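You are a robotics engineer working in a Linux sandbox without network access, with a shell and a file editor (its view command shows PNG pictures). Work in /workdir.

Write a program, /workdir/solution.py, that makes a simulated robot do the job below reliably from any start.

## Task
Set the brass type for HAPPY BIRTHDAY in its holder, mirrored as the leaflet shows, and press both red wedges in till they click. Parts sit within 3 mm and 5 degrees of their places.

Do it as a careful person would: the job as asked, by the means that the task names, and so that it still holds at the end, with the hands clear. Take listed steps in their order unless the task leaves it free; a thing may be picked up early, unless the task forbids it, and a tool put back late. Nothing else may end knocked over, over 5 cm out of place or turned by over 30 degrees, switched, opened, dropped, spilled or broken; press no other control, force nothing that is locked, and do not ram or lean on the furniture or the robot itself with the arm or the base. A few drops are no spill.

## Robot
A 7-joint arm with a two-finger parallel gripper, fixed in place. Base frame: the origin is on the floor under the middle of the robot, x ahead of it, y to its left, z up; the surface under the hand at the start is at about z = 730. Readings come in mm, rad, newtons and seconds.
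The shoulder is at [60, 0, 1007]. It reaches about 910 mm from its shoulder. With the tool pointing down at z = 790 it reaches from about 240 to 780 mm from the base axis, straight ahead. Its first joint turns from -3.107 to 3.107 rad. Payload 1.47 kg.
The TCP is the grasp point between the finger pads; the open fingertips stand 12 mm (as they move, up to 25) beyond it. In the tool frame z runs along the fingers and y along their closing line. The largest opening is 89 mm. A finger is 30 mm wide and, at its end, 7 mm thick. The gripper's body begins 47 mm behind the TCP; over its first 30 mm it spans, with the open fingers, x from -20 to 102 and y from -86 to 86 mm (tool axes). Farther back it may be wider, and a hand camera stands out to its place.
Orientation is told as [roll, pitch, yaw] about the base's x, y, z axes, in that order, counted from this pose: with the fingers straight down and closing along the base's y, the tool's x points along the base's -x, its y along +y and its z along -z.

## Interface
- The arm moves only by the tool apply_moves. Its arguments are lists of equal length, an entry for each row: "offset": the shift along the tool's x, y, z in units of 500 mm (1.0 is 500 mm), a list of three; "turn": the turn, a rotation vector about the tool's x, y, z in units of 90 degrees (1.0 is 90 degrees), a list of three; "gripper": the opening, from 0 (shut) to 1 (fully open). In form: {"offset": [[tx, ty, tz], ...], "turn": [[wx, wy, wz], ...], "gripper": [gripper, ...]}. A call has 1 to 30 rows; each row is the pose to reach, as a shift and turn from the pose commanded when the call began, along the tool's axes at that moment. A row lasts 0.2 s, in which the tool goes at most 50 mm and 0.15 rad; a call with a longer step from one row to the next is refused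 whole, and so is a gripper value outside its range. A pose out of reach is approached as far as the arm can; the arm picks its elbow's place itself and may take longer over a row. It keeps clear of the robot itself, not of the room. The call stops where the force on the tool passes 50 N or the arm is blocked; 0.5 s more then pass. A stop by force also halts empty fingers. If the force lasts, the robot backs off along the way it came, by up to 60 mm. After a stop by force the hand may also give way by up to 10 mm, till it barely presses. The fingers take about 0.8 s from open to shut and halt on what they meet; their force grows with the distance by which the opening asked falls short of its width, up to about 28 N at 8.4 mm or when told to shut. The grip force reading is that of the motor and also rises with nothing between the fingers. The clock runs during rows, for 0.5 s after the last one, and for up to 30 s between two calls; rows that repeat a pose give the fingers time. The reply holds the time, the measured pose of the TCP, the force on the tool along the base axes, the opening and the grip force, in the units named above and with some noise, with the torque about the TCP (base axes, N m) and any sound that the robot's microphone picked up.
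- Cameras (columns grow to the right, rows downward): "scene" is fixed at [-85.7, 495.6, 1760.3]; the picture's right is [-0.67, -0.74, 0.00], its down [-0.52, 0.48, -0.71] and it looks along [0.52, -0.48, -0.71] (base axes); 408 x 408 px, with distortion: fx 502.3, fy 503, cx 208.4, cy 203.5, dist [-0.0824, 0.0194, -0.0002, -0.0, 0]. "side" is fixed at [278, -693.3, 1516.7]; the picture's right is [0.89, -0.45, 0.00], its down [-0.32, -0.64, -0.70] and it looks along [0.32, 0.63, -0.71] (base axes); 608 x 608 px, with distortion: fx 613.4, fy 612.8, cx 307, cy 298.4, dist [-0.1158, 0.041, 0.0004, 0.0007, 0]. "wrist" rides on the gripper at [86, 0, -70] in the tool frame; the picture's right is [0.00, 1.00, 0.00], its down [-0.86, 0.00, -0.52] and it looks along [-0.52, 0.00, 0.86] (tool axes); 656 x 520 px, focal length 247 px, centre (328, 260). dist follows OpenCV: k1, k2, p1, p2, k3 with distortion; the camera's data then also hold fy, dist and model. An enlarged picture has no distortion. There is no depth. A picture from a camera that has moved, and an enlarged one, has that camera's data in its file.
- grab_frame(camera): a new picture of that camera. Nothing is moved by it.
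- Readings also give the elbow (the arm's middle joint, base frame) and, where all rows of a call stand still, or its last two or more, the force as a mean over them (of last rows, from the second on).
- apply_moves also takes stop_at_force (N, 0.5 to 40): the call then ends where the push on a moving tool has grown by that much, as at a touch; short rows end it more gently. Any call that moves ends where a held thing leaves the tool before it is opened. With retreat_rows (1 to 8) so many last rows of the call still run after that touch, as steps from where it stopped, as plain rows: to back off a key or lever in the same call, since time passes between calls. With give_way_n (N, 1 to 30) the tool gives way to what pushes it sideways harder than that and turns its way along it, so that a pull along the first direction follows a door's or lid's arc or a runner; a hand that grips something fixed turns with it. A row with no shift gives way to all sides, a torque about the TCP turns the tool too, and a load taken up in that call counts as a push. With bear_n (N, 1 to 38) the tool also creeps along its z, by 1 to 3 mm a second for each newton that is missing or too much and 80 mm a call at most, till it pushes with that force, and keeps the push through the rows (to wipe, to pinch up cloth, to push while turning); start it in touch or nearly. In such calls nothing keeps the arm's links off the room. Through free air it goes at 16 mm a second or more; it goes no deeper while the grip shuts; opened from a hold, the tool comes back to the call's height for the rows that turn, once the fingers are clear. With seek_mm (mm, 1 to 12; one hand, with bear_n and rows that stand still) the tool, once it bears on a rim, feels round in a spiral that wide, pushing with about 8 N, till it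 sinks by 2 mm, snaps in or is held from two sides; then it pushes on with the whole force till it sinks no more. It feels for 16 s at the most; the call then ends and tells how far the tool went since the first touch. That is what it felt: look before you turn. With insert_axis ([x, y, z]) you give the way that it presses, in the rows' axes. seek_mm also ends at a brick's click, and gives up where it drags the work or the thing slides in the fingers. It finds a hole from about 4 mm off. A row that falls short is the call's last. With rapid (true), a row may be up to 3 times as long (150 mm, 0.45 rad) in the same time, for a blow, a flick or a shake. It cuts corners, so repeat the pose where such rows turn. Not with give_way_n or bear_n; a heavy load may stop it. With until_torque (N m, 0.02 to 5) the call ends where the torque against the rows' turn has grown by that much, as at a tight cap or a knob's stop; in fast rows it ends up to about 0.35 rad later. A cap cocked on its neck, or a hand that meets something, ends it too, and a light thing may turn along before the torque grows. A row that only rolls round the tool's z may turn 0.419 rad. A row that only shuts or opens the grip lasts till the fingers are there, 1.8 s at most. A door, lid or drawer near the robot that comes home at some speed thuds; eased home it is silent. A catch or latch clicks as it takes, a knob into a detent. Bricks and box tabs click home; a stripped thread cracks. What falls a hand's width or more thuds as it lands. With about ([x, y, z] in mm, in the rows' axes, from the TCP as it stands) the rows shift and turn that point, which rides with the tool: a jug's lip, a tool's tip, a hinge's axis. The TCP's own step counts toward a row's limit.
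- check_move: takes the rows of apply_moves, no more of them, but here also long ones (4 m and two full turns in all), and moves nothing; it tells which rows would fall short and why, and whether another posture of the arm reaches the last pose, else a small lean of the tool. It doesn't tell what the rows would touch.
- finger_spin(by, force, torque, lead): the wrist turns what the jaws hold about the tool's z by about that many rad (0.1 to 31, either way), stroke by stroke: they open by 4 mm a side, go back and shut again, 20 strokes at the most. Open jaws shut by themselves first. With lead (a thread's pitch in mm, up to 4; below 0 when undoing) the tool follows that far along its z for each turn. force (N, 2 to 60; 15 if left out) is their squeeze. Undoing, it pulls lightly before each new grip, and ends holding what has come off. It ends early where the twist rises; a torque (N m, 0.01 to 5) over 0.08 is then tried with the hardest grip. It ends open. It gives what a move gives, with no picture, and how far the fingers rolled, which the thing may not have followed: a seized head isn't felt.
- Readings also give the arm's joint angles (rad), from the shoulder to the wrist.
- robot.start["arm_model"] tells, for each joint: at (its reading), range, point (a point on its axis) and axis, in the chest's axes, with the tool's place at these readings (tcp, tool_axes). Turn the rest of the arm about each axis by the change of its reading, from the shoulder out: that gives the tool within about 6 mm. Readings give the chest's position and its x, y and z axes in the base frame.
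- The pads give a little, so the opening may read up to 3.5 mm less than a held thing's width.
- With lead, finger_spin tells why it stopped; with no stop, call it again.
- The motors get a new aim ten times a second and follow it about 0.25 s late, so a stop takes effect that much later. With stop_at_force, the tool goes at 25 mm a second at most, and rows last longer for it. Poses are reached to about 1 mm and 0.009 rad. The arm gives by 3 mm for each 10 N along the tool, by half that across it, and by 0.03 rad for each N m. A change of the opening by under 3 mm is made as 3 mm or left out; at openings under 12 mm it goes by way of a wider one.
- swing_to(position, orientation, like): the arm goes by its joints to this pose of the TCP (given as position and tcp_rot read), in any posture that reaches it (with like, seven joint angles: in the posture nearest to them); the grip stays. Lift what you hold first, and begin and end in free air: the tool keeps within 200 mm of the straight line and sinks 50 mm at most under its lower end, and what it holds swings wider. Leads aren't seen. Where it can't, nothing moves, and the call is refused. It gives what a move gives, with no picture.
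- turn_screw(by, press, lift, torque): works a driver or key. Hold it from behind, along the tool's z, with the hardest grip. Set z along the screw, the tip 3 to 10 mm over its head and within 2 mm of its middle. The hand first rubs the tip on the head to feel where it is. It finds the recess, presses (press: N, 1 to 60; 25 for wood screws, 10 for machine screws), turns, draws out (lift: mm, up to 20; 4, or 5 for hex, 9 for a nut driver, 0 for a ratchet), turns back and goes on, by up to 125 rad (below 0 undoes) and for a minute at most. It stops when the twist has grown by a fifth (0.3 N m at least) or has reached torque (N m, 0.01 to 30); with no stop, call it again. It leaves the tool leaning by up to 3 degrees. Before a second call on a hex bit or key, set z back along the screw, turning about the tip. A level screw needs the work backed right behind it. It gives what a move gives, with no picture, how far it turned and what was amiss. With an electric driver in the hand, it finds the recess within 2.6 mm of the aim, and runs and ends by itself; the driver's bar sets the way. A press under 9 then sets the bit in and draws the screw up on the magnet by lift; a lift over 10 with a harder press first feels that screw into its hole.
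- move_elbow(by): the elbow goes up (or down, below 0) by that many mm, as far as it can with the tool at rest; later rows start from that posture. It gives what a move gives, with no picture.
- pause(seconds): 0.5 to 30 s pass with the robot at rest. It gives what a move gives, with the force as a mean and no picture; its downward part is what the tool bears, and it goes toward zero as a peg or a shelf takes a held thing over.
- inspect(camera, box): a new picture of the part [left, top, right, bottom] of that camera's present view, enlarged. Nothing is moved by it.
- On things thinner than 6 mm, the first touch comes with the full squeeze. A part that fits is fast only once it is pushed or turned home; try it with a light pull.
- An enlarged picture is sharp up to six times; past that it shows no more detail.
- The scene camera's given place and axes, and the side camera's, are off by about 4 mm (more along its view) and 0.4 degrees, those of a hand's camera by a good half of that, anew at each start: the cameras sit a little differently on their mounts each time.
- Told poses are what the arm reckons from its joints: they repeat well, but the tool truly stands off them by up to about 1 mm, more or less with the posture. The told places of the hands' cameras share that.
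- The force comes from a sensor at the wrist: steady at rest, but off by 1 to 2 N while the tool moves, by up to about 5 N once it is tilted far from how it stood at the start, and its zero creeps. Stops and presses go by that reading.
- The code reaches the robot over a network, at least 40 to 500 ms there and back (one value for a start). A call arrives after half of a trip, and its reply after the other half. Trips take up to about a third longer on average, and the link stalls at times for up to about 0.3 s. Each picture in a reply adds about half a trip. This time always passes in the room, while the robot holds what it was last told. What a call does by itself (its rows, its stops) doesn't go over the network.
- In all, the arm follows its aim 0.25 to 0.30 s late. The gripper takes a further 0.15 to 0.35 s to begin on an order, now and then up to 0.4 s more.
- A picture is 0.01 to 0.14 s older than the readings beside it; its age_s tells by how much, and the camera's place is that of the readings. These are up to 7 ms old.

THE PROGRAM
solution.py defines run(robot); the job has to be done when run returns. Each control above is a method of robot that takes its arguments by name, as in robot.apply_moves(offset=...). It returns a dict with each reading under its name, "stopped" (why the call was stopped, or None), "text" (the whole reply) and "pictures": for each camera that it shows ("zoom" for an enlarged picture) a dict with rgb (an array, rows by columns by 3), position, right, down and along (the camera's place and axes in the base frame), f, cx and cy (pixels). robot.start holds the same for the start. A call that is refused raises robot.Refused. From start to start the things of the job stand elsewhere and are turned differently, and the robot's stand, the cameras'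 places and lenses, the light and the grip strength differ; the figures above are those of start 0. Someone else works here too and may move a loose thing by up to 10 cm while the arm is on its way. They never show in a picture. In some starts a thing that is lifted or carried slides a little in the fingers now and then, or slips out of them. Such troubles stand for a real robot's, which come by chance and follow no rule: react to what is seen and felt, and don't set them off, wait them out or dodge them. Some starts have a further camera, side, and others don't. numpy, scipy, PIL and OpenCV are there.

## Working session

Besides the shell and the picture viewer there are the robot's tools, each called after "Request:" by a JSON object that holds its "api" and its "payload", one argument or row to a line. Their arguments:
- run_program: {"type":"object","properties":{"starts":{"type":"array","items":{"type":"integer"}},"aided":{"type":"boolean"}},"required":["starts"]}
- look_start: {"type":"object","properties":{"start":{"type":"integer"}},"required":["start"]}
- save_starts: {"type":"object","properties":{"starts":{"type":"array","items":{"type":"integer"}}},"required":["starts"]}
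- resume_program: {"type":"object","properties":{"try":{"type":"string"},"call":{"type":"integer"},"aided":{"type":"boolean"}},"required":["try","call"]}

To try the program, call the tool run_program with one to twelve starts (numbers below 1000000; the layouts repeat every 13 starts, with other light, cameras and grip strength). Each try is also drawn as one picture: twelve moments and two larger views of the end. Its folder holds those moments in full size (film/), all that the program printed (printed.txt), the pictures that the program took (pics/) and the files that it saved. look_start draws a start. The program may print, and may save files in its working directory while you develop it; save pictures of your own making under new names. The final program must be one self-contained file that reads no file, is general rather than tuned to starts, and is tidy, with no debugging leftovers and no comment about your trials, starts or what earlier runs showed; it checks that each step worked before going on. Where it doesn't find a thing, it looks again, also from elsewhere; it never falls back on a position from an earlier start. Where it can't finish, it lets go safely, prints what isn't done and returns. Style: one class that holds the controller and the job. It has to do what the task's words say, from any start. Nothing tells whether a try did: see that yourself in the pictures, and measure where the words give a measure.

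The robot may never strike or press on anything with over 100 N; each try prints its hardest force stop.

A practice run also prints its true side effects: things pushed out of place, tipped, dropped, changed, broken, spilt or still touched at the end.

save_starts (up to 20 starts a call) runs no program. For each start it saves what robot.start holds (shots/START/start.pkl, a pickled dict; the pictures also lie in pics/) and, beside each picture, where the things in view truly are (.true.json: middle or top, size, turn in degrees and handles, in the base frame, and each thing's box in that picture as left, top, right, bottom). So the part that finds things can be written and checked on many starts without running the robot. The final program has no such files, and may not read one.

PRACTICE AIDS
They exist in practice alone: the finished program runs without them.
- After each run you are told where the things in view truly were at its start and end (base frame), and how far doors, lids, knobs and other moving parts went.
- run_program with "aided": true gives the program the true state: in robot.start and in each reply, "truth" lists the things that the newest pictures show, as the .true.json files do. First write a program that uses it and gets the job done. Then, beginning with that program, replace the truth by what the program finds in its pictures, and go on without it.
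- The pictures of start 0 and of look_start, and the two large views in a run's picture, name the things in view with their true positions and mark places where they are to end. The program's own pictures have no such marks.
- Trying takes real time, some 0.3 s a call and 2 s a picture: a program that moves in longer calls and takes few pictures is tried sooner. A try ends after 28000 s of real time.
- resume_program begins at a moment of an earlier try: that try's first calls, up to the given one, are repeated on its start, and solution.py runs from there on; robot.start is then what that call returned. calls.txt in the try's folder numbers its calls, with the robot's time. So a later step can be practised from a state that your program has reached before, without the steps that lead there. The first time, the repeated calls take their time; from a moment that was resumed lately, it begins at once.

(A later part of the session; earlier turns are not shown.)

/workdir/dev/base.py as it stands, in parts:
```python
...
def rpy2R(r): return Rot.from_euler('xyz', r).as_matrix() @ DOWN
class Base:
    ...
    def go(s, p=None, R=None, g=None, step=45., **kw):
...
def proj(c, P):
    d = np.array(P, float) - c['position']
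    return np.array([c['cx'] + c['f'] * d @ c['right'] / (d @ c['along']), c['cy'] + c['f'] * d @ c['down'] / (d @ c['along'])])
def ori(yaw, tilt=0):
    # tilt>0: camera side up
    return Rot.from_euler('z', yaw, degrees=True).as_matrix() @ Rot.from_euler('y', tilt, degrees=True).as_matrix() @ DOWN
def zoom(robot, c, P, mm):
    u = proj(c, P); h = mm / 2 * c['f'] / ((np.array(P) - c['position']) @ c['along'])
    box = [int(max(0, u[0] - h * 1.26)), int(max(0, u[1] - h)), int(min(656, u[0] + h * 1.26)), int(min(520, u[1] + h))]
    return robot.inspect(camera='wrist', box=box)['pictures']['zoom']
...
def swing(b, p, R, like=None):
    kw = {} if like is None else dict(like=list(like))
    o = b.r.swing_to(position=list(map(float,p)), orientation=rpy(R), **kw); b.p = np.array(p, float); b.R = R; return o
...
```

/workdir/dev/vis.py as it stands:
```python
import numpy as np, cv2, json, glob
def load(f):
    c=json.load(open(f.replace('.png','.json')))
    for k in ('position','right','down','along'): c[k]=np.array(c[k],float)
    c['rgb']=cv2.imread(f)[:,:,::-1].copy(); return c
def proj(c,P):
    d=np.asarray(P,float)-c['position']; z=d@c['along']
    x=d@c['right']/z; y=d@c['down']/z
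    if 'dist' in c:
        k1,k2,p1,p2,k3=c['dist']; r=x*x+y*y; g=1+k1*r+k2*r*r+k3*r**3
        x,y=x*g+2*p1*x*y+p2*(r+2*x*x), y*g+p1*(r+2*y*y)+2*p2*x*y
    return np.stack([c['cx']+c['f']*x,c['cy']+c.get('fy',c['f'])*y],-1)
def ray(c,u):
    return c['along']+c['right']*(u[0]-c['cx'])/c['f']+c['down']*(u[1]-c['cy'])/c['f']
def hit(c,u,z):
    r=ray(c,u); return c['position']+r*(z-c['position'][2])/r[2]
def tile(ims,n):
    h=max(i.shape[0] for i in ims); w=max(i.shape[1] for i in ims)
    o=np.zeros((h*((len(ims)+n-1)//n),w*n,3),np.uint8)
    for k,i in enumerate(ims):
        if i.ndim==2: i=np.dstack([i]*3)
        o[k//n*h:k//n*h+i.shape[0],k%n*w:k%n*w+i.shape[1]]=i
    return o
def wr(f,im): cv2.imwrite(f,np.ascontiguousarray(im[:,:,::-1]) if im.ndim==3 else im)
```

Request:
{"api": "run_program", "payload": {
  "starts": [0]
}}

```text
start 0: the program ran to its end; ended at 20 s after 12 calls; force stops 0; side effects: none; picture: runs/009_start0/film.png
truly, at the start (base frame, mm): star type middle [511.0, -305.0, 751.0], turned 174.0 degrees; letter h type middle [672.0, 153.0, 751.0], turned 13.0 degrees; letter a type middle [522.0, -403.0, 751.0], turned 10.0 degrees; letter p type middle [764.0, -278.0, 739.0], turned 179.0 degrees; letter p type middle [574.0, 122.0, 751.0], turned -154.0 degrees; letter y type middle [528.0, 181.0, 751.0], turned -58.0 degrees; star type middle [609.0, -431.0, 751.0], turned 118.0 degrees; letter b type middle [735.0, 70.0, 751.0], turned -28.0 degrees; letter i type middle [733.0, -321.0, 751.0], turned 138.0 degrees; letter r type middle [580.0, -343.0, 751.0], turned -27.0 degrees; letter t type middle [599.0, 63.0, 751.0], turned 137.0 degrees; letter h type middle [507.0, 94.0, 751.0], turned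 -127.0 degrees; letter d type middle [759.0, 168.0, 746.0], turned 131.0 degrees; letter a type middle [690.0, -284.0, 751.0], turned 80.0 degrees; letter y type middle [643.0, -251.0, 751.0], turned -55.0 degrees; locking wedge middle [610.0, 12.0, 746.0], turned -93.0 degrees
truly, at the end (base frame, mm): star type middle [511.0, -305.0, 751.0], turned 174.0 degrees; letter h type middle [672.0, 153.0, 751.0], turned 13.0 degrees; letter a type middle [522.0, -403.0, 751.0], turned 10.0 degrees; letter p type middle [764.0, -278.0, 739.0], turned 179.0 degrees; letter p type middle [574.0, 122.0, 751.0], turned -154.0 degrees; letter y type middle [528.0, 181.0, 751.0], turned -58.0 degrees; star type middle [609.0, -431.0, 751.0], turned 118.0 degrees; letter b type middle [735.0, 70.0, 751.0], turned -28.0 degrees; letter i type middle [733.0, -321.0, 751.0], turned 138.0 degrees; letter r type middle [580.0, -343.0, 751.0], turned -27.0 degrees; letter t type middle [599.0, 63.0, 751.0], turned 137.0 degrees; letter h type middle [507.0, 94.0, 751.0], turned -127.0 degrees; letter d type middle [759.0, 168.0, 746.0], turned 131.0 degrees; letter a type middle [690.0, -284.0, 751.0], turned 80.0 degrees; letter y type middle [643.0, -251.0, 751.0], turned -55.0 degrees; locking wedge middle [610.0, 12.0, 746.0], turned -93.0 degrees
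{'stopped': None, 'time': 6.7, 'position': [449.9, -280.3, 949.9], 'tcp_rot': [0.002, 0.857, 1.177], 'wrist_force': [-0.6, 0.0, 0.2], 'width': 31.5, 'grasp_force': 0.0, 'joint angles': [0.0, 0.133, -0.283, 2.101, -0.885, 1.215, 2.142]}
{'stopped': None, 'time': 8.4, 'position': [449.8, -280.3, 950.1], 'tcp_rot': [0.002, 0.857, 1.177], 'wrist_force': [-0.3, 0.0, 0.2], 'width': 31.5, 'grasp_force': 0.1, 'joint angles': [-0.002, 0.131, -0.283, 2.103, -0.887, 1.216, 2.14]}
{'stopped': None, 'time': 12.1, 'position': [499.9, 100.3, 950.2], 'tcp_rot': [0.0, 0.002, -2.969], 'wrist_force': [-0.5, -0.1, -0.3], 'width': 31.5, 'grasp_force': 0.1, 'joint angles': [0.195, -0.044, 0.028, 2.14, 0.002, 1.044, 0.049]}
700 [649.7 377.1 830. ] {'stopped': None, 'time': 14.5, 'position': [649.7, 376.8, 829.4], 'tcp_rot': [-0.004, 0.52, -2.576], 'wrist_force': [-0.9, 0.4, -0.3], 'width': 31.5, 'grasp_force': 0.0, 'joint angles': [0.468, 0.668, 0.101, 1.73, -0.188, 0.229, 0.138]}
800 [734. 431. 830.] {'stopped': None, 'time': 16.5, 'position': [733.8, 431.2, 831.5], 'tcp_rot': [0.0, 0.869, -2.576], 'wrist_force': [0.1, 0.4, -0.1], 'width': 31.5, 'grasp_force': 0.1, 'joint angles': [0.553, 0.97, -0.012, 1.41, -0.199, -0.112, 0.192]}
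840 [767.7 452.6 830. ] {'stopped': None, 'time': 18.2, 'position': [767.7, 452.8, 830.0], 'tcp_rot': [0.0, 0.957, -2.576], 'wrist_force': [-0.1, 0.1, 0.1], 'width': 31.5, 'grasp_force': 0.0, 'joint angles': [0.553, 1.141, -0.012, 1.157, -0.187, -0.115, 0.183]}
855 [780.3 460.6 830. ] {'stopped': None, 'time': 19.1, 'position': [780.1, 460.5, 830.4], 'tcp_rot': [-0.002, 0.957, -2.576], 'wrist_force': [0.3, 0.2, 0.0], 'width': 31.5, 'grasp_force': 0.0, 'joint angles': [0.543, 1.21, 0.014, 1.025, -0.188, -0.049, 0.168]}
865 [788.7 466.  830. ] {'stopped': None, 'time': 20.1, 'position': [789.4, 465.5, 830.0], 'tcp_rot': [-0.002, 0.957, -2.576], 'wrist_force': [-0.5, 0.2, -0.1], 'width': 31.5, 'grasp_force': 0.0, 'joint angles': [0.536, 1.269, 0.033, 0.913, -0.187, 0.003, 0.15]}
time: 20.1
position: [789.4, 465.5, 830.0]
tcp_rot: [-0.002, 0.957, -2.576]
wrist_force: [-0.5, 0.2, -0.1]
ft_torque: [0.01, -0.04, -0.04]
width: 31.5
grasp_force: 0.0
joint angles: [0.536, 1.269, 0.033, 0.913, -0.187, 0.003, 0.15]
elbow: [312.9, 152.0, 1043.9]
joints allow a turn about the tool's z of: [3.665, -3.84]
chest position: [-0.0, 0.1, 1007.1]
chest axes: [[1.0, 0.0, 0.0], [0.0, 1.0, 0.0], [0.0, 0.0, 1.0]]
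```

```bash
cd /workdir; cat $(ls -d runs/* | tail -1)/printed.txt | grep -v -E "chest|torque|elbow:"
```

```text
{'stopped': None, 'time': 6.7, 'position': [449.9, -280.3, 949.9], 'tcp_rot': [0.002, 0.857, 1.177], 'wrist_force': [-0.6, 0.0, 0.2], 'width': 31.5, 'grasp_force': 0.0, 'joint angles': [0.0, 0.133, -0.283, 2.101, -0.885, 1.215, 2.142]}
{'stopped': None, 'time': 8.4, 'position': [449.8, -280.3, 950.1], 'tcp_rot': [0.002, 0.857, 1.177], 'wrist_force': [-0.3, 0.0, 0.2], 'width': 31.5, 'grasp_force': 0.1, 'joint angles': [-0.002, 0.131, -0.283, 2.103, -0.887, 1.216, 2.14]}
{'stopped': None, 'time': 12.1, 'position': [499.9, 100.3, 950.2], 'tcp_rot': [0.0, 0.002, -2.969], 'wrist_force': [-0.5, -0.1, -0.3], 'width': 31.5, 'grasp_force': 0.1, 'joint angles': [0.195, -0.044, 0.028, 2.14, 0.002, 1.044, 0.049]}
700 [649.7 377.1 830. ] {'stopped': None, 'time': 14.5, 'position': [649.7, 376.8, 829.4], 'tcp_rot': [-0.004, 0.52, -2.576], 'wrist_force': [-0.9, 0.4, -0.3], 'width': 31.5, 'grasp_force': 0.0, 'joint angles': [0.468, 0.668, 0.101, 1.73, -0.188, 0.229, 0.138]}
800 [734. 431. 830.] {'stopped': None, 'time': 16.5, 'position': [733.8, 431.2, 831.5], 'tcp_rot': [0.0, 0.869, -2.576], 'wrist_force': [0.1, 0.4, -0.1], 'width': 31.5, 'grasp_force': 0.1, 'joint angles': [0.553, 0.97, -0.012, 1.41, -0.199, -0.112, 0.192]}
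840 [767.7 452.6 830. ] {'stopped': None, 'time': 18.2, 'position': [767.7, 452.8, 830.0], 'tcp_rot': [0.0, 0.957, -2.576], 'wrist_force': [-0.1, 0.1, 0.1], 'width': 31.5, 'grasp_force': 0.0, 'joint angles': [0.553, 1.141, -0.012, 1.157, -0.187, -0.115, 0.183]}
855 [780.3 460.6 830. ] {'stopped': None, 'time': 19.1, 'position': [780.1, 460.5, 830.4], 'tcp_rot': [-0.002, 0.957, -2.576], 'wrist_force': [0.3, 0.2, 0.0], 'width': 31.5, 'grasp_force': 0.0, 'joint angles': [0.543, 1.21, 0.014, 1.025, -0.188, -0.049, 0.168]}
865 [788.7 466.  830. ] {'stopped': None, 'time': 20.1, 'position': [789.4, 465.5, 830.0], 'tcp_rot': [-0.002, 0.957, -2.576], 'wrist_force': [-0.5, 0.2, -0.1], 'width': 31.5, 'grasp_force': 0.0, 'joint angles': [0.536, 1.269, 0.033, 0.913, -0.187, 0.003, 0.15]}
time: 20.1
position: [789.4, 465.5, 830.0]
tcp_rot: [-0.002, 0.957, -2.576]
wrist_force: [-0.5, 0.2, -0.1]
width: 31.5
grasp_force: 0.0
joint angles: [0.536, 1.269, 0.033, 0.913, -0.187, 0.003, 0.15]
joints allow a turn about the tool's z of: [3.665, -3.84]
```

```bash
cd /workdir/dev; python3 -c "
from vis import *
from base import rpy2R
fs=sorted(glob.glob('../runs/009_start0/pics/*zoom.png'))
R=rpy2R([0.002, 0.857, 1.177]); p=np.array([449.8, -280.3, 950.1])
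out=[]
for f,s,z0 in ((fs[0],2.2,-260),(fs[1],5,-90)):
    c=load(f); n=660
    X,Z=np.meshgrid((np.arange(n)-n*0.5)/s,np.arange(n)/s+z0)
    u=proj(c,p+X[...,None]*R[:,1]+Z[...,None]*R[:,2]).astype(np.float32)
    im=cv2.remap(c['rgb'],u[...,0],u[...,1],cv2.INTER_LINEAR)
    st=20 if s<5 else 10
    for v in range(-260,260,st):
        a=int(v*s+n*.5); b=int((v-z0)*s)
        cv2.line(im,(a,0),(a,n),(255,255,0),1) if v==0 else cv2.line(im,(a,0),(a,8),(255,0,0),1)
        cv2.putText(im,str(v),(a-10,20),0,0.4,(255,0,0)); cv2.putText(im,str(v),(0,b),0,0.4,(255,0,0))
        for w in range(-260,260,st): cv2.circle(im,(a,int((w-z0)*s)),1,(255,0,0),-1)
    out.append(im)
wr('/tmp/a.png',tile(out,2))
"
```

```text
(no output)
```

View /tmp/a.png

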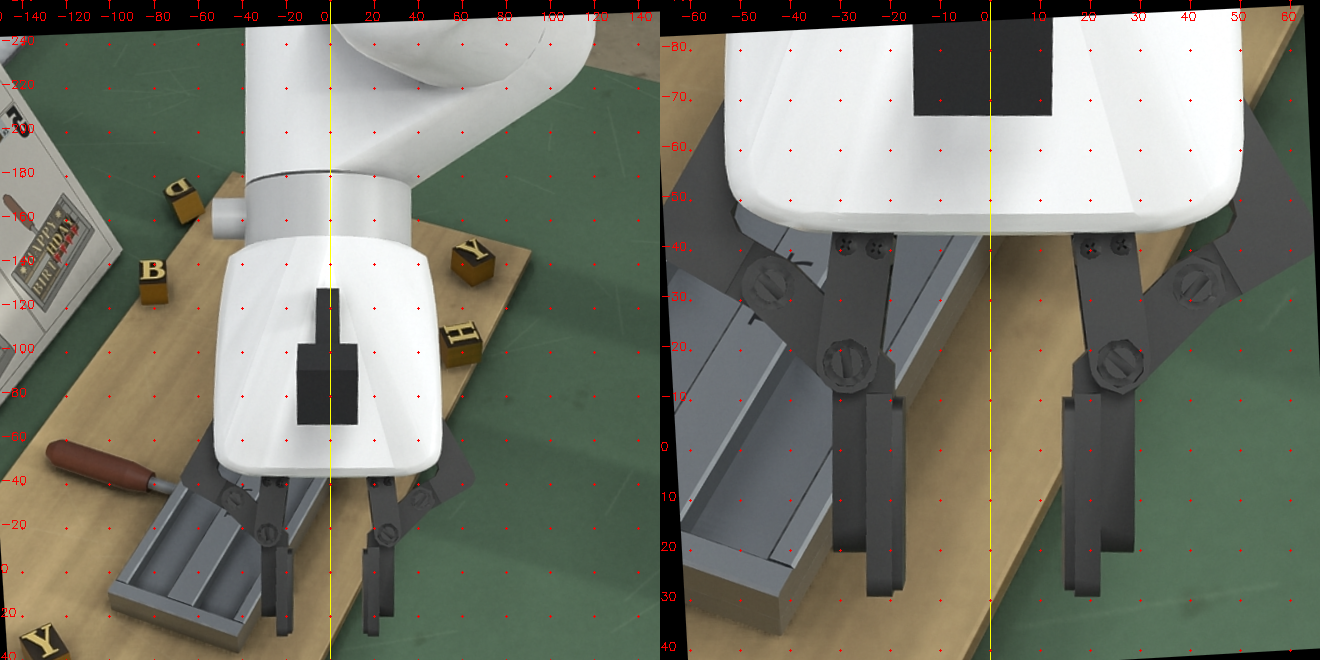

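```bash
cd /workdir; cat > dev/e1.py <<'E'
import time, json
def run(robot):
    b = Base(robot); log = []
    def pic(box=None, tag=''):
        c = (robot.grab_frame(camera='wrist')['pictures']['wrist'] if box is None else robot.inspect(camera='wrist', box=box)['pictures']['zoom'])
        log.append(dict(c, tag=tag, reading={k: b.last[k] for k in ('position', 'tcp_rot', 'width', 'joint angles')})); return c
    def settle(): b.last = robot.pause(seconds=0.6)
    def at(p, R):
        az = np.arctan2(p[1], p[0] - 60)
        b.last = swing(b, p, R, [az, 0.2, 0, 1.8, 0, 1.0, 0]); settle()
    log.append(dict(robot.start['pictures']['wrist'], tag='start', reading={k: robot.start[k] for k in ('position', 'tcp_rot', 'width', 'joint angles')}))
    at([460, 0, 1030], ori(180, 25))
    c = pic(tag='over')
    im = c['rgb'].astype(float)
    X, Y = np.meshgrid(np.arange(400, 850, 5.), np.arange(-500, 600, 5.))
    P = np.stack([X, Y, X * 0 + 739], -1) - c['position']
    u = (c['cx'] + c['f'] * (P @ c['right']) / (P @ c['along'])).astype(np.float32); v = (c['cy'] + c['f'] * (P @ c['down']) / (P @ c['along'])).astype(np.float32)
    o = cv2.remap(im, u, v, cv2.INTER_LINEAR)
    m = ((o[..., 0] > o[..., 1] * 1.05) & (o[..., 2] < o[..., 0] * 0.75)).astype(np.uint8)
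    n, lab, st, ce = cv2.connectedComponentsWithStats(cv2.morphologyEx(m, cv2.MORPH_OPEN, np.ones((3, 3))))
    k = 1 + np.argmax(st[1:, 4]); cx, cy = 400 + 5 * (st[k, 0] + st[k, 2] / 2), -500 + 5 * (st[k, 1] + st[k, 3] / 2); print('board', cx, cy)
    at([400, cy, 900], ori(180, 0))
    for g in (1.0, 0.45):
        b.go(g=g); b.last = robot.pause(seconds=1.2)
        h = 115 if g == 1 else 60
        pic([328 - h - 65, 280, 328 - h + 65, 420], 'finger'); pic([328 + h - 65, 280, 328 + h + 65, 420], 'finger')
    b.go(g=1.0)
    def eye(e, R): at(np.array(e) - R @ [86, 0, -70], R)
    for du, dv, t in ((-300, -250, 35), (0, -250, 35), (300, -250, 35), (190, 40, 14), (-190, 40, 14)):
        eye([cx + dv, cy + du, 1040], ori(180, t)); c = pic(tag='survey0')
        for uu in (-280, -95, 95, 280):
            if abs(uu - du) > 400: continue
            for vv in (-85, 85):
                Q = np.array([[cx + vv + a, cy + uu + d, 750] for a in (-100, 100) for d in (-110, 110)]); U = np.array([proj(c, q) for q in Q])
                lo = np.maximum(U.min(0), 0); hi = np.minimum(U.max(0), [656, 450])
                if (hi - lo).min() > 30: pic([int(lo[0]), int(lo[1]), int(hi[0]), int(hi[1])], 'survey')
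    H = np.array([cx - 25, cy, 750])
    for yaw, t, off in ((180, 0, (-20, 0)), (90, 0, (0, 20)), (270, 0, (0, -20)), (180, 35, (-60, 0))):
        p = H + [off[0], off[1], 95]; R = ori(yaw, t)
        b.last = swing(b, p, R, [np.arctan2(p[1], p[0] - 60), 0.2, 0, 1.8, 0, 1.0, np.radians(180 - yaw)]); settle()
        c = pic(tag='holder0')
        U = np.array([proj(c, H + [a, d, 0]) for a in (-55, 55) for d in (-105, 105)]); lo = np.maximum(U.min(0), 0); hi = np.minimum(U.max(0), [656, 450])
        pic([int(lo[0]), int(lo[1]), int(hi[0]), int(hi[1])], 'holder')
    for c in log: c['rgb'] = cv2.imencode('.png', c['rgb'])[1]; c.pop('truth', None)
    pickle.dump(dict(log=log, arm=robot.start['arm_model']), open('log.pkl', 'wb'))
E
cat dev/base.py dev/e1.py > solution.py; df -h /workdir
```

```text
Filesystem      Size  Used Avail Use% Mounted on
/dev/vda        252G  1.5G   80G   2% /
```

Request:
{"api": "run_program", "payload": {
  "starts": [0,41]
}}

```text
start 0: the program ran to its end; ended at 66 s after 77 calls; force stops 0; side effects: none; picture: runs/010_start0/film.png
truly, at the start (base frame, mm): star type middle [511.0, -305.0, 751.0], turned 174.0 degrees; letter h type middle [672.0, 153.0, 751.0], turned 13.0 degrees; letter a type middle [522.0, -403.0, 751.0], turned 10.0 degrees; letter p type middle [764.0, -278.0, 739.0], turned 179.0 degrees; letter p type middle [574.0, 122.0, 751.0], turned -154.0 degrees; letter y type middle [528.0, 181.0, 751.0], turned -58.0 degrees; star type middle [609.0, -431.0, 751.0], turned 118.0 degrees; letter b type middle [735.0, 70.0, 751.0], turned -28.0 degrees; letter i type middle [733.0, -321.0, 751.0], turned 138.0 degrees; letter r type middle [580.0, -343.0, 751.0], turned -27.0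 degrees; letter t type middle [599.0, 63.0, 751.0], turned 137.0 degrees; letter h type middle [507.0, 94.0, 751.0], turned -127.0 degrees; letter d type middle [759.0, 168.0, 746.0], turned 131.0 degrees; letter a type middle [690.0, -284.0, 751.0], turned 80.0 degrees; letter y type middle [643.0, -251.0, 751.0], turned -55.0 degrees; locking wedge middle [610.0, 12.0, 746.0], turned -93.0 degrees
truly, at the end (base frame, mm): star type middle [511.0, -305.0, 751.0], turned 174.0 degrees; letter h type middle [672.0, 153.0, 751.0], turned 13.0 degrees; letter a type middle [522.0, -403.0, 751.0], turned 10.0 degrees; letter p type middle [764.0, -278.0, 739.0], turned 179.0 degrees; letter p type middle [574.0, 122.0, 751.0], turned -154.0 degrees; letter y type middle [528.0, 181.0, 751.0], turned -58.0 degrees; star type middle [609.0, -431.0, 751.0], turned 118.0 degrees; letter b type middle [735.0, 70.0, 751.0], turned -28.0 degrees; letter i type middle [733.0, -321.0, 751.0], turned 138.0 degrees; letter r type middle [580.0, -343.0, 751.0], turned -27.0 degrees; letter t type middle [599.0, 63.0, 751.0], turned 137.0 degrees; letter h type middle [507.0, 94.0, 751.0], turned -127.0 degrees; letter d type middle [759.0, 168.0, 746.0], turned 131.0 degrees; letter a type middle [690.0, -284.0, 751.0], turned 80.0 degrees; letter y type middle [643.0, -251.0, 751.0], turned -55.0 degrees; locking wedge middle [610.0, 12.0, 746.0], turned -93.0 degrees
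board 640.0 -115.0

start 41: the program ran to its end; ended at 68 s after 77 calls; force stops 0; side effects: none; picture: runs/010_start41/film.png
truly, at the start (base frame, mm): star type middle [705.0, -157.0, 751.0], turned -65.0 degrees; letter h type middle [637.0, 442.0, 751.0], turned -60.0 degrees; letter a type middle [520.0, 40.0, 741.0], turned 22.0 degrees; letter p type middle [644.0, 313.0, 751.0], turned -48.0 degrees; letter p type middle [745.0, 497.0, 739.0], turned -89.0 degrees; letter y type middle [550.0, 417.0, 751.0], turned -58.0 degrees; star type middle [559.0, -155.0, 751.0], turned 81.0 degrees; letter b type middle [723.0, 358.0, 751.0], turned 165.0 degrees; letter i type middle [706.0, -22.0, 751.0], turned -102.0 degrees; letter r type middle [549.0, 287.0, 751.0], turned -126.0 degrees; letter t type middle [784.0, 312.0, 751.0], turned 89.0 degrees; letter h type middle [788.0, 466.0, 751.0], turned -36.0 degrees; letter d type middle [562.0, 167.0, 751.0], turned 100.0 degrees; letter a type middle [772.0, -17.0, 751.0], turned 15.0 degrees; letter y type middle [647.0, -69.0, 751.0], turned 62.0 degrees; locking wedge middle [630.0, -13.0, 746.0], turned -87.0 degrees
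truly, at the end (base frame, mm): star type middle [705.0, -157.0, 751.0], turned -65.0 degrees; letter h type middle [637.0, 442.0, 751.0], turned -60.0 degrees; letter a type middle [520.0, 40.0, 741.0], turned 22.0 degrees; letter p type middle [644.0, 313.0, 751.0], turned -48.0 degrees; letter p type middle [745.0, 497.0, 739.0], turned -89.0 degrees; letter y type middle [550.0, 417.0, 751.0], turned -58.0 degrees; star type middle [559.0, -155.0, 751.0], turned 81.0 degrees; letter b type middle [723.0, 358.0, 751.0], turned 165.0 degrees; letter i type middle [706.0, -22.0, 751.0], turned -102.0 degrees; letter r type middle [549.0, 287.0, 751.0], turned -126.0 degrees; letter t type middle [784.0, 312.0, 751.0], turned 89.0 degrees; letter h type middle [788.0, 466.0, 751.0], turned -36.0 degrees; letter d type middle [562.0, 167.0, 751.0], turned 100.0 degrees; letter a type middle [772.0, -17.0, 751.0], turned 15.0 degrees; letter y type middle [647.0, -69.0, 751.0], turned 62.0 degrees; locking wedge middle [630.0, -13.0, 746.0], turned -87.0 degrees
board 675.0 152.5
```

```bash
cd /workdir; ls runs/*41/ . ; du -sh runs/*41
```

```text
.:
dev
pics
runs
shots
solution.py
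start0
tr.py

runs/010_start41/:
calls.txt
film
film.png
log.pkl
pics
printed.txt
solution.py
51M	runs/010_start41
```

```bash
cd /workdir/dev; cat >> vis.py <<'E'
import pickle
def loadlog(d):
    L=pickle.load(open(d+'/log.pkl','rb'))
    for c in L['log']: c['rgb']=cv2.imdecode(c['rgb'],1)
    return L['log']
E
python3 -c "
from vis import *
L=loadlog('../runs/010_start41'); M=loadlog('../runs/010_start0')
print([(c['tag'],round(c['f'])) for c in L])
wr('/tmp/a.png',tile([L[1]['rgb'],L[2]['rgb'],M[3]['rgb'],M[4]['rgb'],L[8]['rgb'],L[-15]['rgb']],2))
"
```

```text
[('start', 247), ('over', 247), ('finger', 917), ('finger', 917), ('finger', 917), ('finger', 917), ('survey0', 247), ('survey', 807), ('survey', 910), ('survey', 807), ('survey', 890), ('survey', 807), ('survey', 1485), ('survey0', 247), ('survey', 807), ('survey', 885), ('survey', 807), ('survey', 910), ('survey', 807), ('survey', 904), ('survey', 802), ('survey', 875), ('survey0', 247), ('survey', 802), ('survey', 1510), ('survey', 807), ('survey', 890), ('survey', 807), ('survey', 910), ('survey0', 247), ('survey', 801), ('survey', 617), ('survey', 848), ('survey', 614), ('survey', 848), ('survey', 614), ('survey0', 247), ('survey', 848), ('survey', 611), ('survey', 848), ('survey', 614), ('survey', 798), ('survey', 611), ('holder0', 247), ('holder', 459), ('holder0', 247), ('holder', 413), ('holder0', 247), ('holder', 418), ('holder0', 247), ('holder', 623)]
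```

View /tmp/a.png

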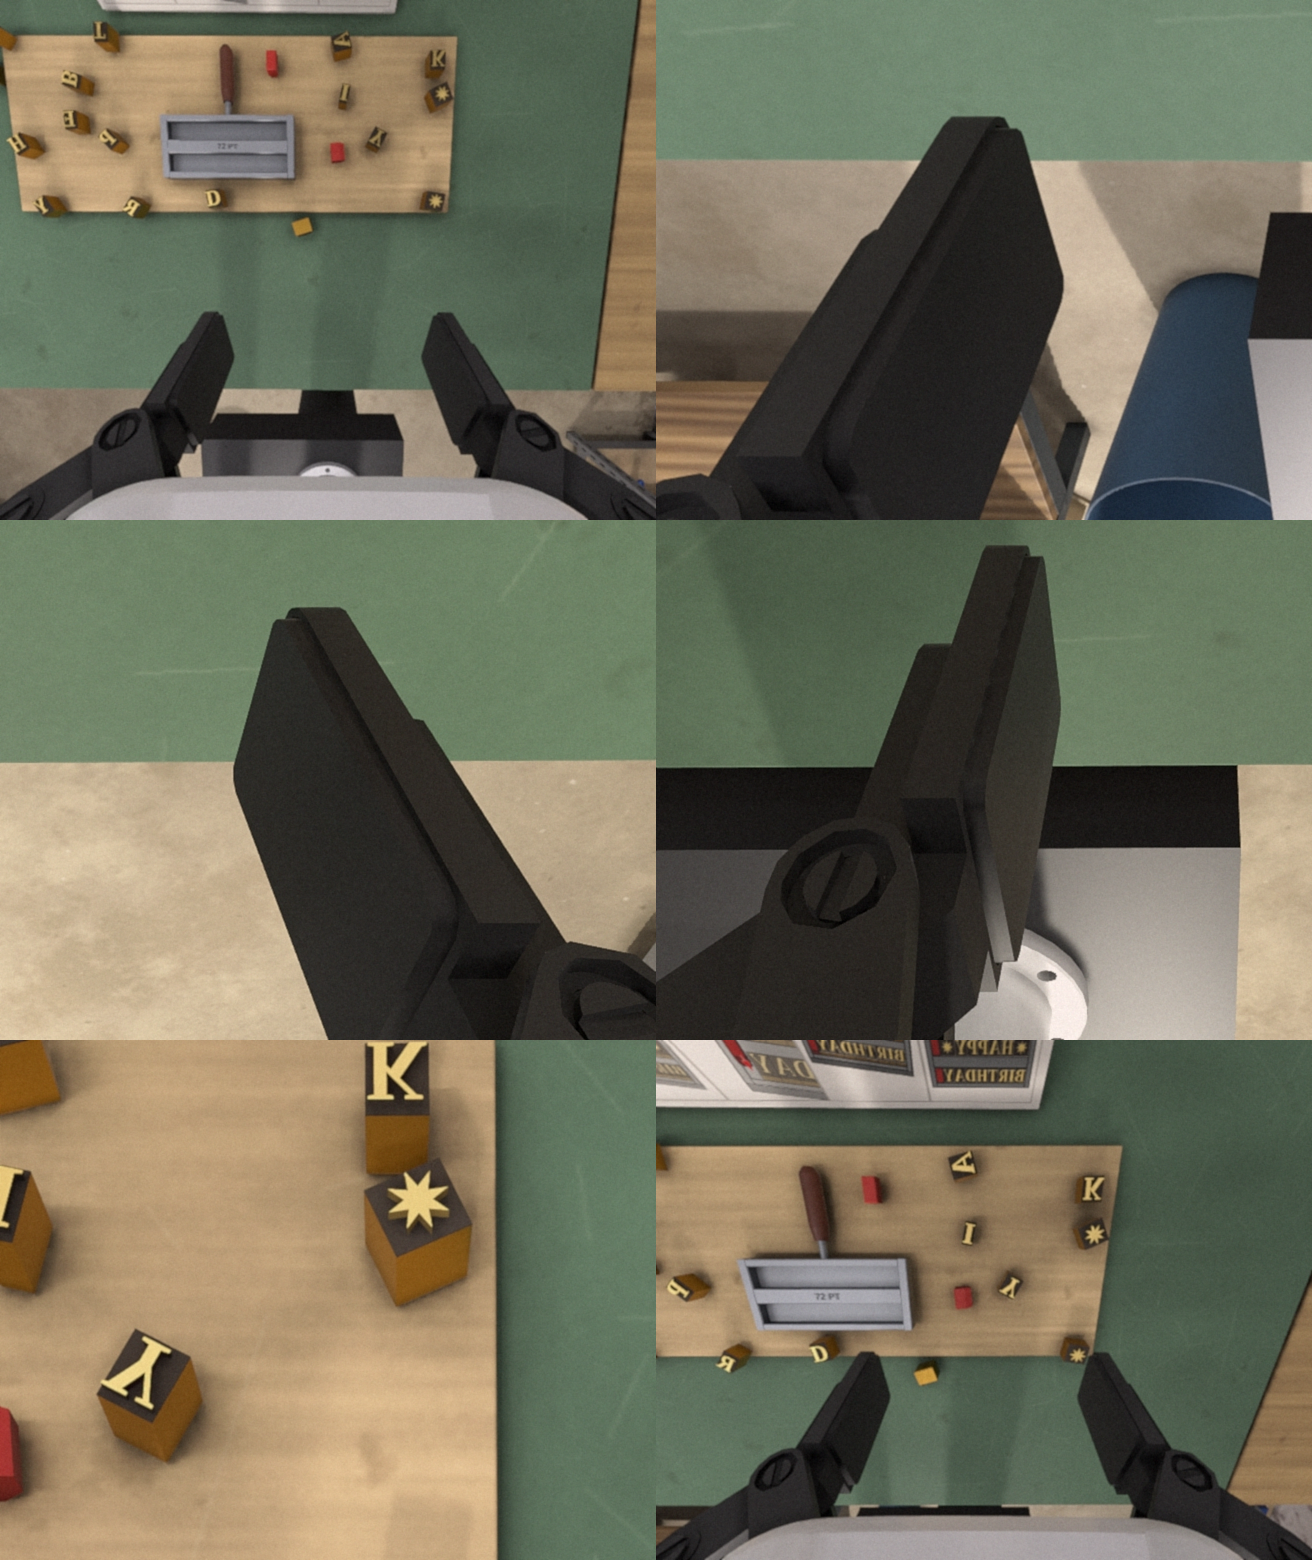

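```bash
cd /workdir/dev; python3 -c "
from vis import *
for d in ('41','0'):
  L=loadlog('../runs/010_start'+d)
  for c in L[:22]:
    if c['tag']=='survey0': b=c
    if c['tag']=='survey':
        s=b['f']/c['f']; M=np.array([[s,0,b['cx']-s*c['cx']],[0,s,b['cy']-s*c['cy']]])
        w=cv2.warpAffine(b['rgb'],M,(656,520),flags=cv2.INTER_LINEAR|cv2.WARP_INVERSE_MAP,borderMode=cv2.BORDER_REPLICATE).astype(np.float32)
        z=cv2.GaussianBlur(c['rgb'].astype(np.float32),(0,0),2)
        sh=cv2.phaseCorrelate(w.mean(2),z.mean(2),cv2.createHanningWindow((656,520),5))[0]
        print(d,round(1/s,2),M[:,2].round(1),(M@[656,520,1]).round(1),(w.mean((0,1))/z.mean((0,1))).round(3),np.round(sh,2), (c['position']-b['position']).round(2))
"
```

```text
41 3.27 [211.2  63. ] [411.8 222. ] [0.956 0.951 0.944] [1.56 1.74] [0. 0. 0.]
41 3.69 [224.  -0.] [402.  141.1] [0.938 0.934 0.926] [1.58 0.24] [0. 0. 0.]
41 3.27 [58.2 62. ] [258.8 221. ] [1.013 1.01  1.006] [0.82 1.88] [0. 0. 0.]
41 3.6 [74. -0.] [256.  144.3] [0.997 0.995 0.988] [1.67 1.85] [0. 0. 0.]
41 3.27 [-0. 62.] [200.6 221. ] [0.959 0.955 0.951] [1.41 1.12] [0. 0. 0.]
41 6.02 [-0. -0.] [109.   86.4] [0.982 0.982 0.975] [3.33 0.15] [0. 0. 0.]
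41 3.27 [455.4  62. ] [656. 221.] [0.847 0.843 0.835] [1.52 1.08] [0. 0. 0.]
41 3.58 [459.   0.] [642.  145.1] [0.878 0.874 0.865] [0.75 1.09] [0.1 0.1 0. ]
41 3.27 [307.2  62. ] [507.8 221. ] [0.901 0.898 0.89 ] [0.71 0.98] [0. 0. 0.]
41 3.69 [315.  -0.] [493.  141.1] [0.913 0.91  0.9  ] [2.38 1.96] [0. 0. 0.]
41 3.27 [147.2  62. ] [347.8 221. ] [0.856 0.85  0.841] [0.65 1.05] [0. 0. 0.]
41 3.66 [161.  -0.] [340.  141.9] [0.973 0.972 0.963] [1.66 1.86] [0.1 0.1 0. ]
41 3.25 [ 0. 62.] [201.8 222. ] [0.956 0.95  0.943] [2.25 0.95] [0. 0. 0.]
41 3.55 [10.  0.] [195.  146.7] [0.877 0.871 0.861] [1.51 0.27] [0. 0. 0.]
0 3.27 [209.7  63. ] [410.3 222. ] [0.803 0.801 0.792] [1.51 1.05] [ 0.  -0.1  0. ]
0 3.71 [222.  -0.] [399.  140.3] [0.862 0.86  0.854] [2.2  1.11] [0. 0. 0.]
0 3.27 [56.7 63. ] [257.3 222. ] [0.903 0.901 0.894] [1.72 1.11] [0. 0. 0.]
0 3.64 [73. -0.] [253.  142.7] [0.831 0.827 0.818] [1.68 1.73] [ 0.  -0.1  0. ]
0 3.29 [-0. 64.] [199.3 222. ] [0.879 0.876 0.87 ] [1.54 1.12] [0. 0. 0.]
0 5.98 [-0. -0.] [109.7  87. ] [0.922 0.92  0.915] [2.36 3.96] [ 0.  -0.1  0. ]
0 3.27 [455.4  63. ] [656. 222.] [0.939 0.938 0.935] [1.62 0.98] [-0.1  0.   0. ]
0 3.56 [458.  -0.] [642.  145.8] [1.021 1.021 1.021] [1.71 1.05] [0. 0. 0.]
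0 3.29 [307.3  64. ] [506.7 222. ] [0.891 0.889 0.883] [1.54 1.  ] [-0.1  0.   0. ]
0 3.69 [315.  -0.] [493.  141.1] [0.956 0.954 0.947] [1.75 1.1 ] [-0.1  0.   0. ]
0 3.29 [148.3  64. ] [347.7 222. ] [0.913 0.911 0.908] [1.52 0.89] [-0.1  0.   0. ]
0 3.71 [162.  -0.] [339.  140.3] [0.979 0.976 0.971] [0.96 0.92] [-0.1  0.   0. ]
0 3.29 [-0. 64.] [199.3 222. ] [0.937 0.935 0.933] [1.52 0.98] [-0.1  0.   0. ]
0 3.58 [14.  0.] [197.  145.1] [0.965 0.963 0.961] [2.09 1.1 ] [-0.1  0.   0. ]
```

```bash
cd /workdir; cat > dev/e1.py <<'E'
import time, json
def run(robot):
    b = Base(robot); log = []
    def pic(box=None, tag=''):
        c = (robot.grab_frame(camera='wrist')['pictures']['wrist'] if box is None else robot.inspect(camera='wrist', box=box)['pictures']['zoom'])
        log.append(dict(c, tag=tag, reading={k: b.last[k] for k in ('position', 'tcp_rot', 'width', 'joint angles')})); return c
    def settle(): b.last = robot.pause(seconds=0.6)
    def at(p, R):
        az = np.arctan2(p[1], p[0] - 60)
        b.last = swing(b, p, R, [az, 0.2, 0, 1.8, 0, 1.0, 0]); settle()
    log.append(dict(robot.start['pictures']['wrist'], tag='start', reading={k: robot.start[k] for k in ('position', 'tcp_rot', 'width', 'joint angles')}))
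    at([480, 0, 1100], ori(180, 25))
    c = pic(tag='over')
    im = c['rgb'].astype(float)
    X, Y = np.meshgrid(np.arange(400, 850, 5.), np.arange(-500, 600, 5.))
    P = np.stack([X, Y, X * 0 + 739], -1) - c['position']
    u = (c['cx'] + c['f'] * (P @ c['right']) / (P @ c['along'])).astype(np.float32); v = (c['cy'] + c['f'] * (P @ c['down']) / (P @ c['along'])).astype(np.float32)
    o = cv2.remap(im, u, v, cv2.INTER_LINEAR)
    m = ((o[..., 0] > o[..., 1] * 1.02) & (o[..., 2] < o[..., 0] * 0.75)).astype(np.uint8)
    n, lab, st, ce = cv2.connectedComponentsWithStats(cv2.morphologyEx(m, cv2.MORPH_OPEN, np.ones((9, 9))))
    k = 1 + np.argmax(st[1:, 4]); cx, cy = 400 + 5 * (st[k, 0] + st[k, 2] / 2), -500 + 5 * (st[k, 1] + st[k, 3] / 2); print('board', cx, cy)
    at([cx - 190, cy, 880], ori(180, 35)); pic(tag='finger0')
    for g in (0.4, 1.0):
        b.go(g=g); b.last = robot.pause(seconds=1.2)
        if g == 1:
            pic([100, 285, 270, 420], 'finger'); pic([386, 285, 556, 420], 'finger')
        else: pic([233, 270, 423, 420], 'finger')
    def eye(e, R): at(np.array(e) - R @ [86, 0, -70], R)
    for du, dv, t, z in ((-240, -270, 38, 1030), (0, -270, 38, 1030), (240, -270, 38, 1030), (220, 0, 14, 1060), (0, 0, 14, 1060), (-220, 0, 14, 1060)):
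        eye([cx + dv, cy + du, z], ori(180, t)); c = pic(tag='survey0')
        for j in (0, 150):
            for i in (0, 215, 430):
                pic([i, j, i + 226, j + 170], 'survey')
    H = np.array([cx - 25, cy, 750])
    for yaw, t, off in ((180, 0, (-20, 0)), (90, 0, (0, 20)), (270, 0, (0, -20))):
        p = H + [off[0], off[1], 95]; R = ori(yaw, t)
        b.last = swing(b, p, R, [np.arctan2(p[1], p[0] - 60), 0.2, 0, 1.8, 0, 1.0, np.radians(180 - yaw)]); settle()
        c = pic(tag='holder0')
        U = np.array([proj(c, H + [a, d, 0]) for a in (-55, 55) for d in (-105, 105)]); lo = np.maximum(U.min(0), 0); hi = np.minimum(U.max(0), [656, 450])
        pic([int(lo[0]), int(lo[1]), int(hi[0]), int(hi[1])], 'holder')
    for c in log: c['rgb'] = cv2.imencode('.png', c['rgb'])[1]; c.pop('truth', None)
    pickle.dump(dict(log=log, arm=robot.start['arm_model']), open('log.pkl', 'wb'))
E
cat dev/base.py dev/e1.py > solution.py
```

```text
(no output)
```

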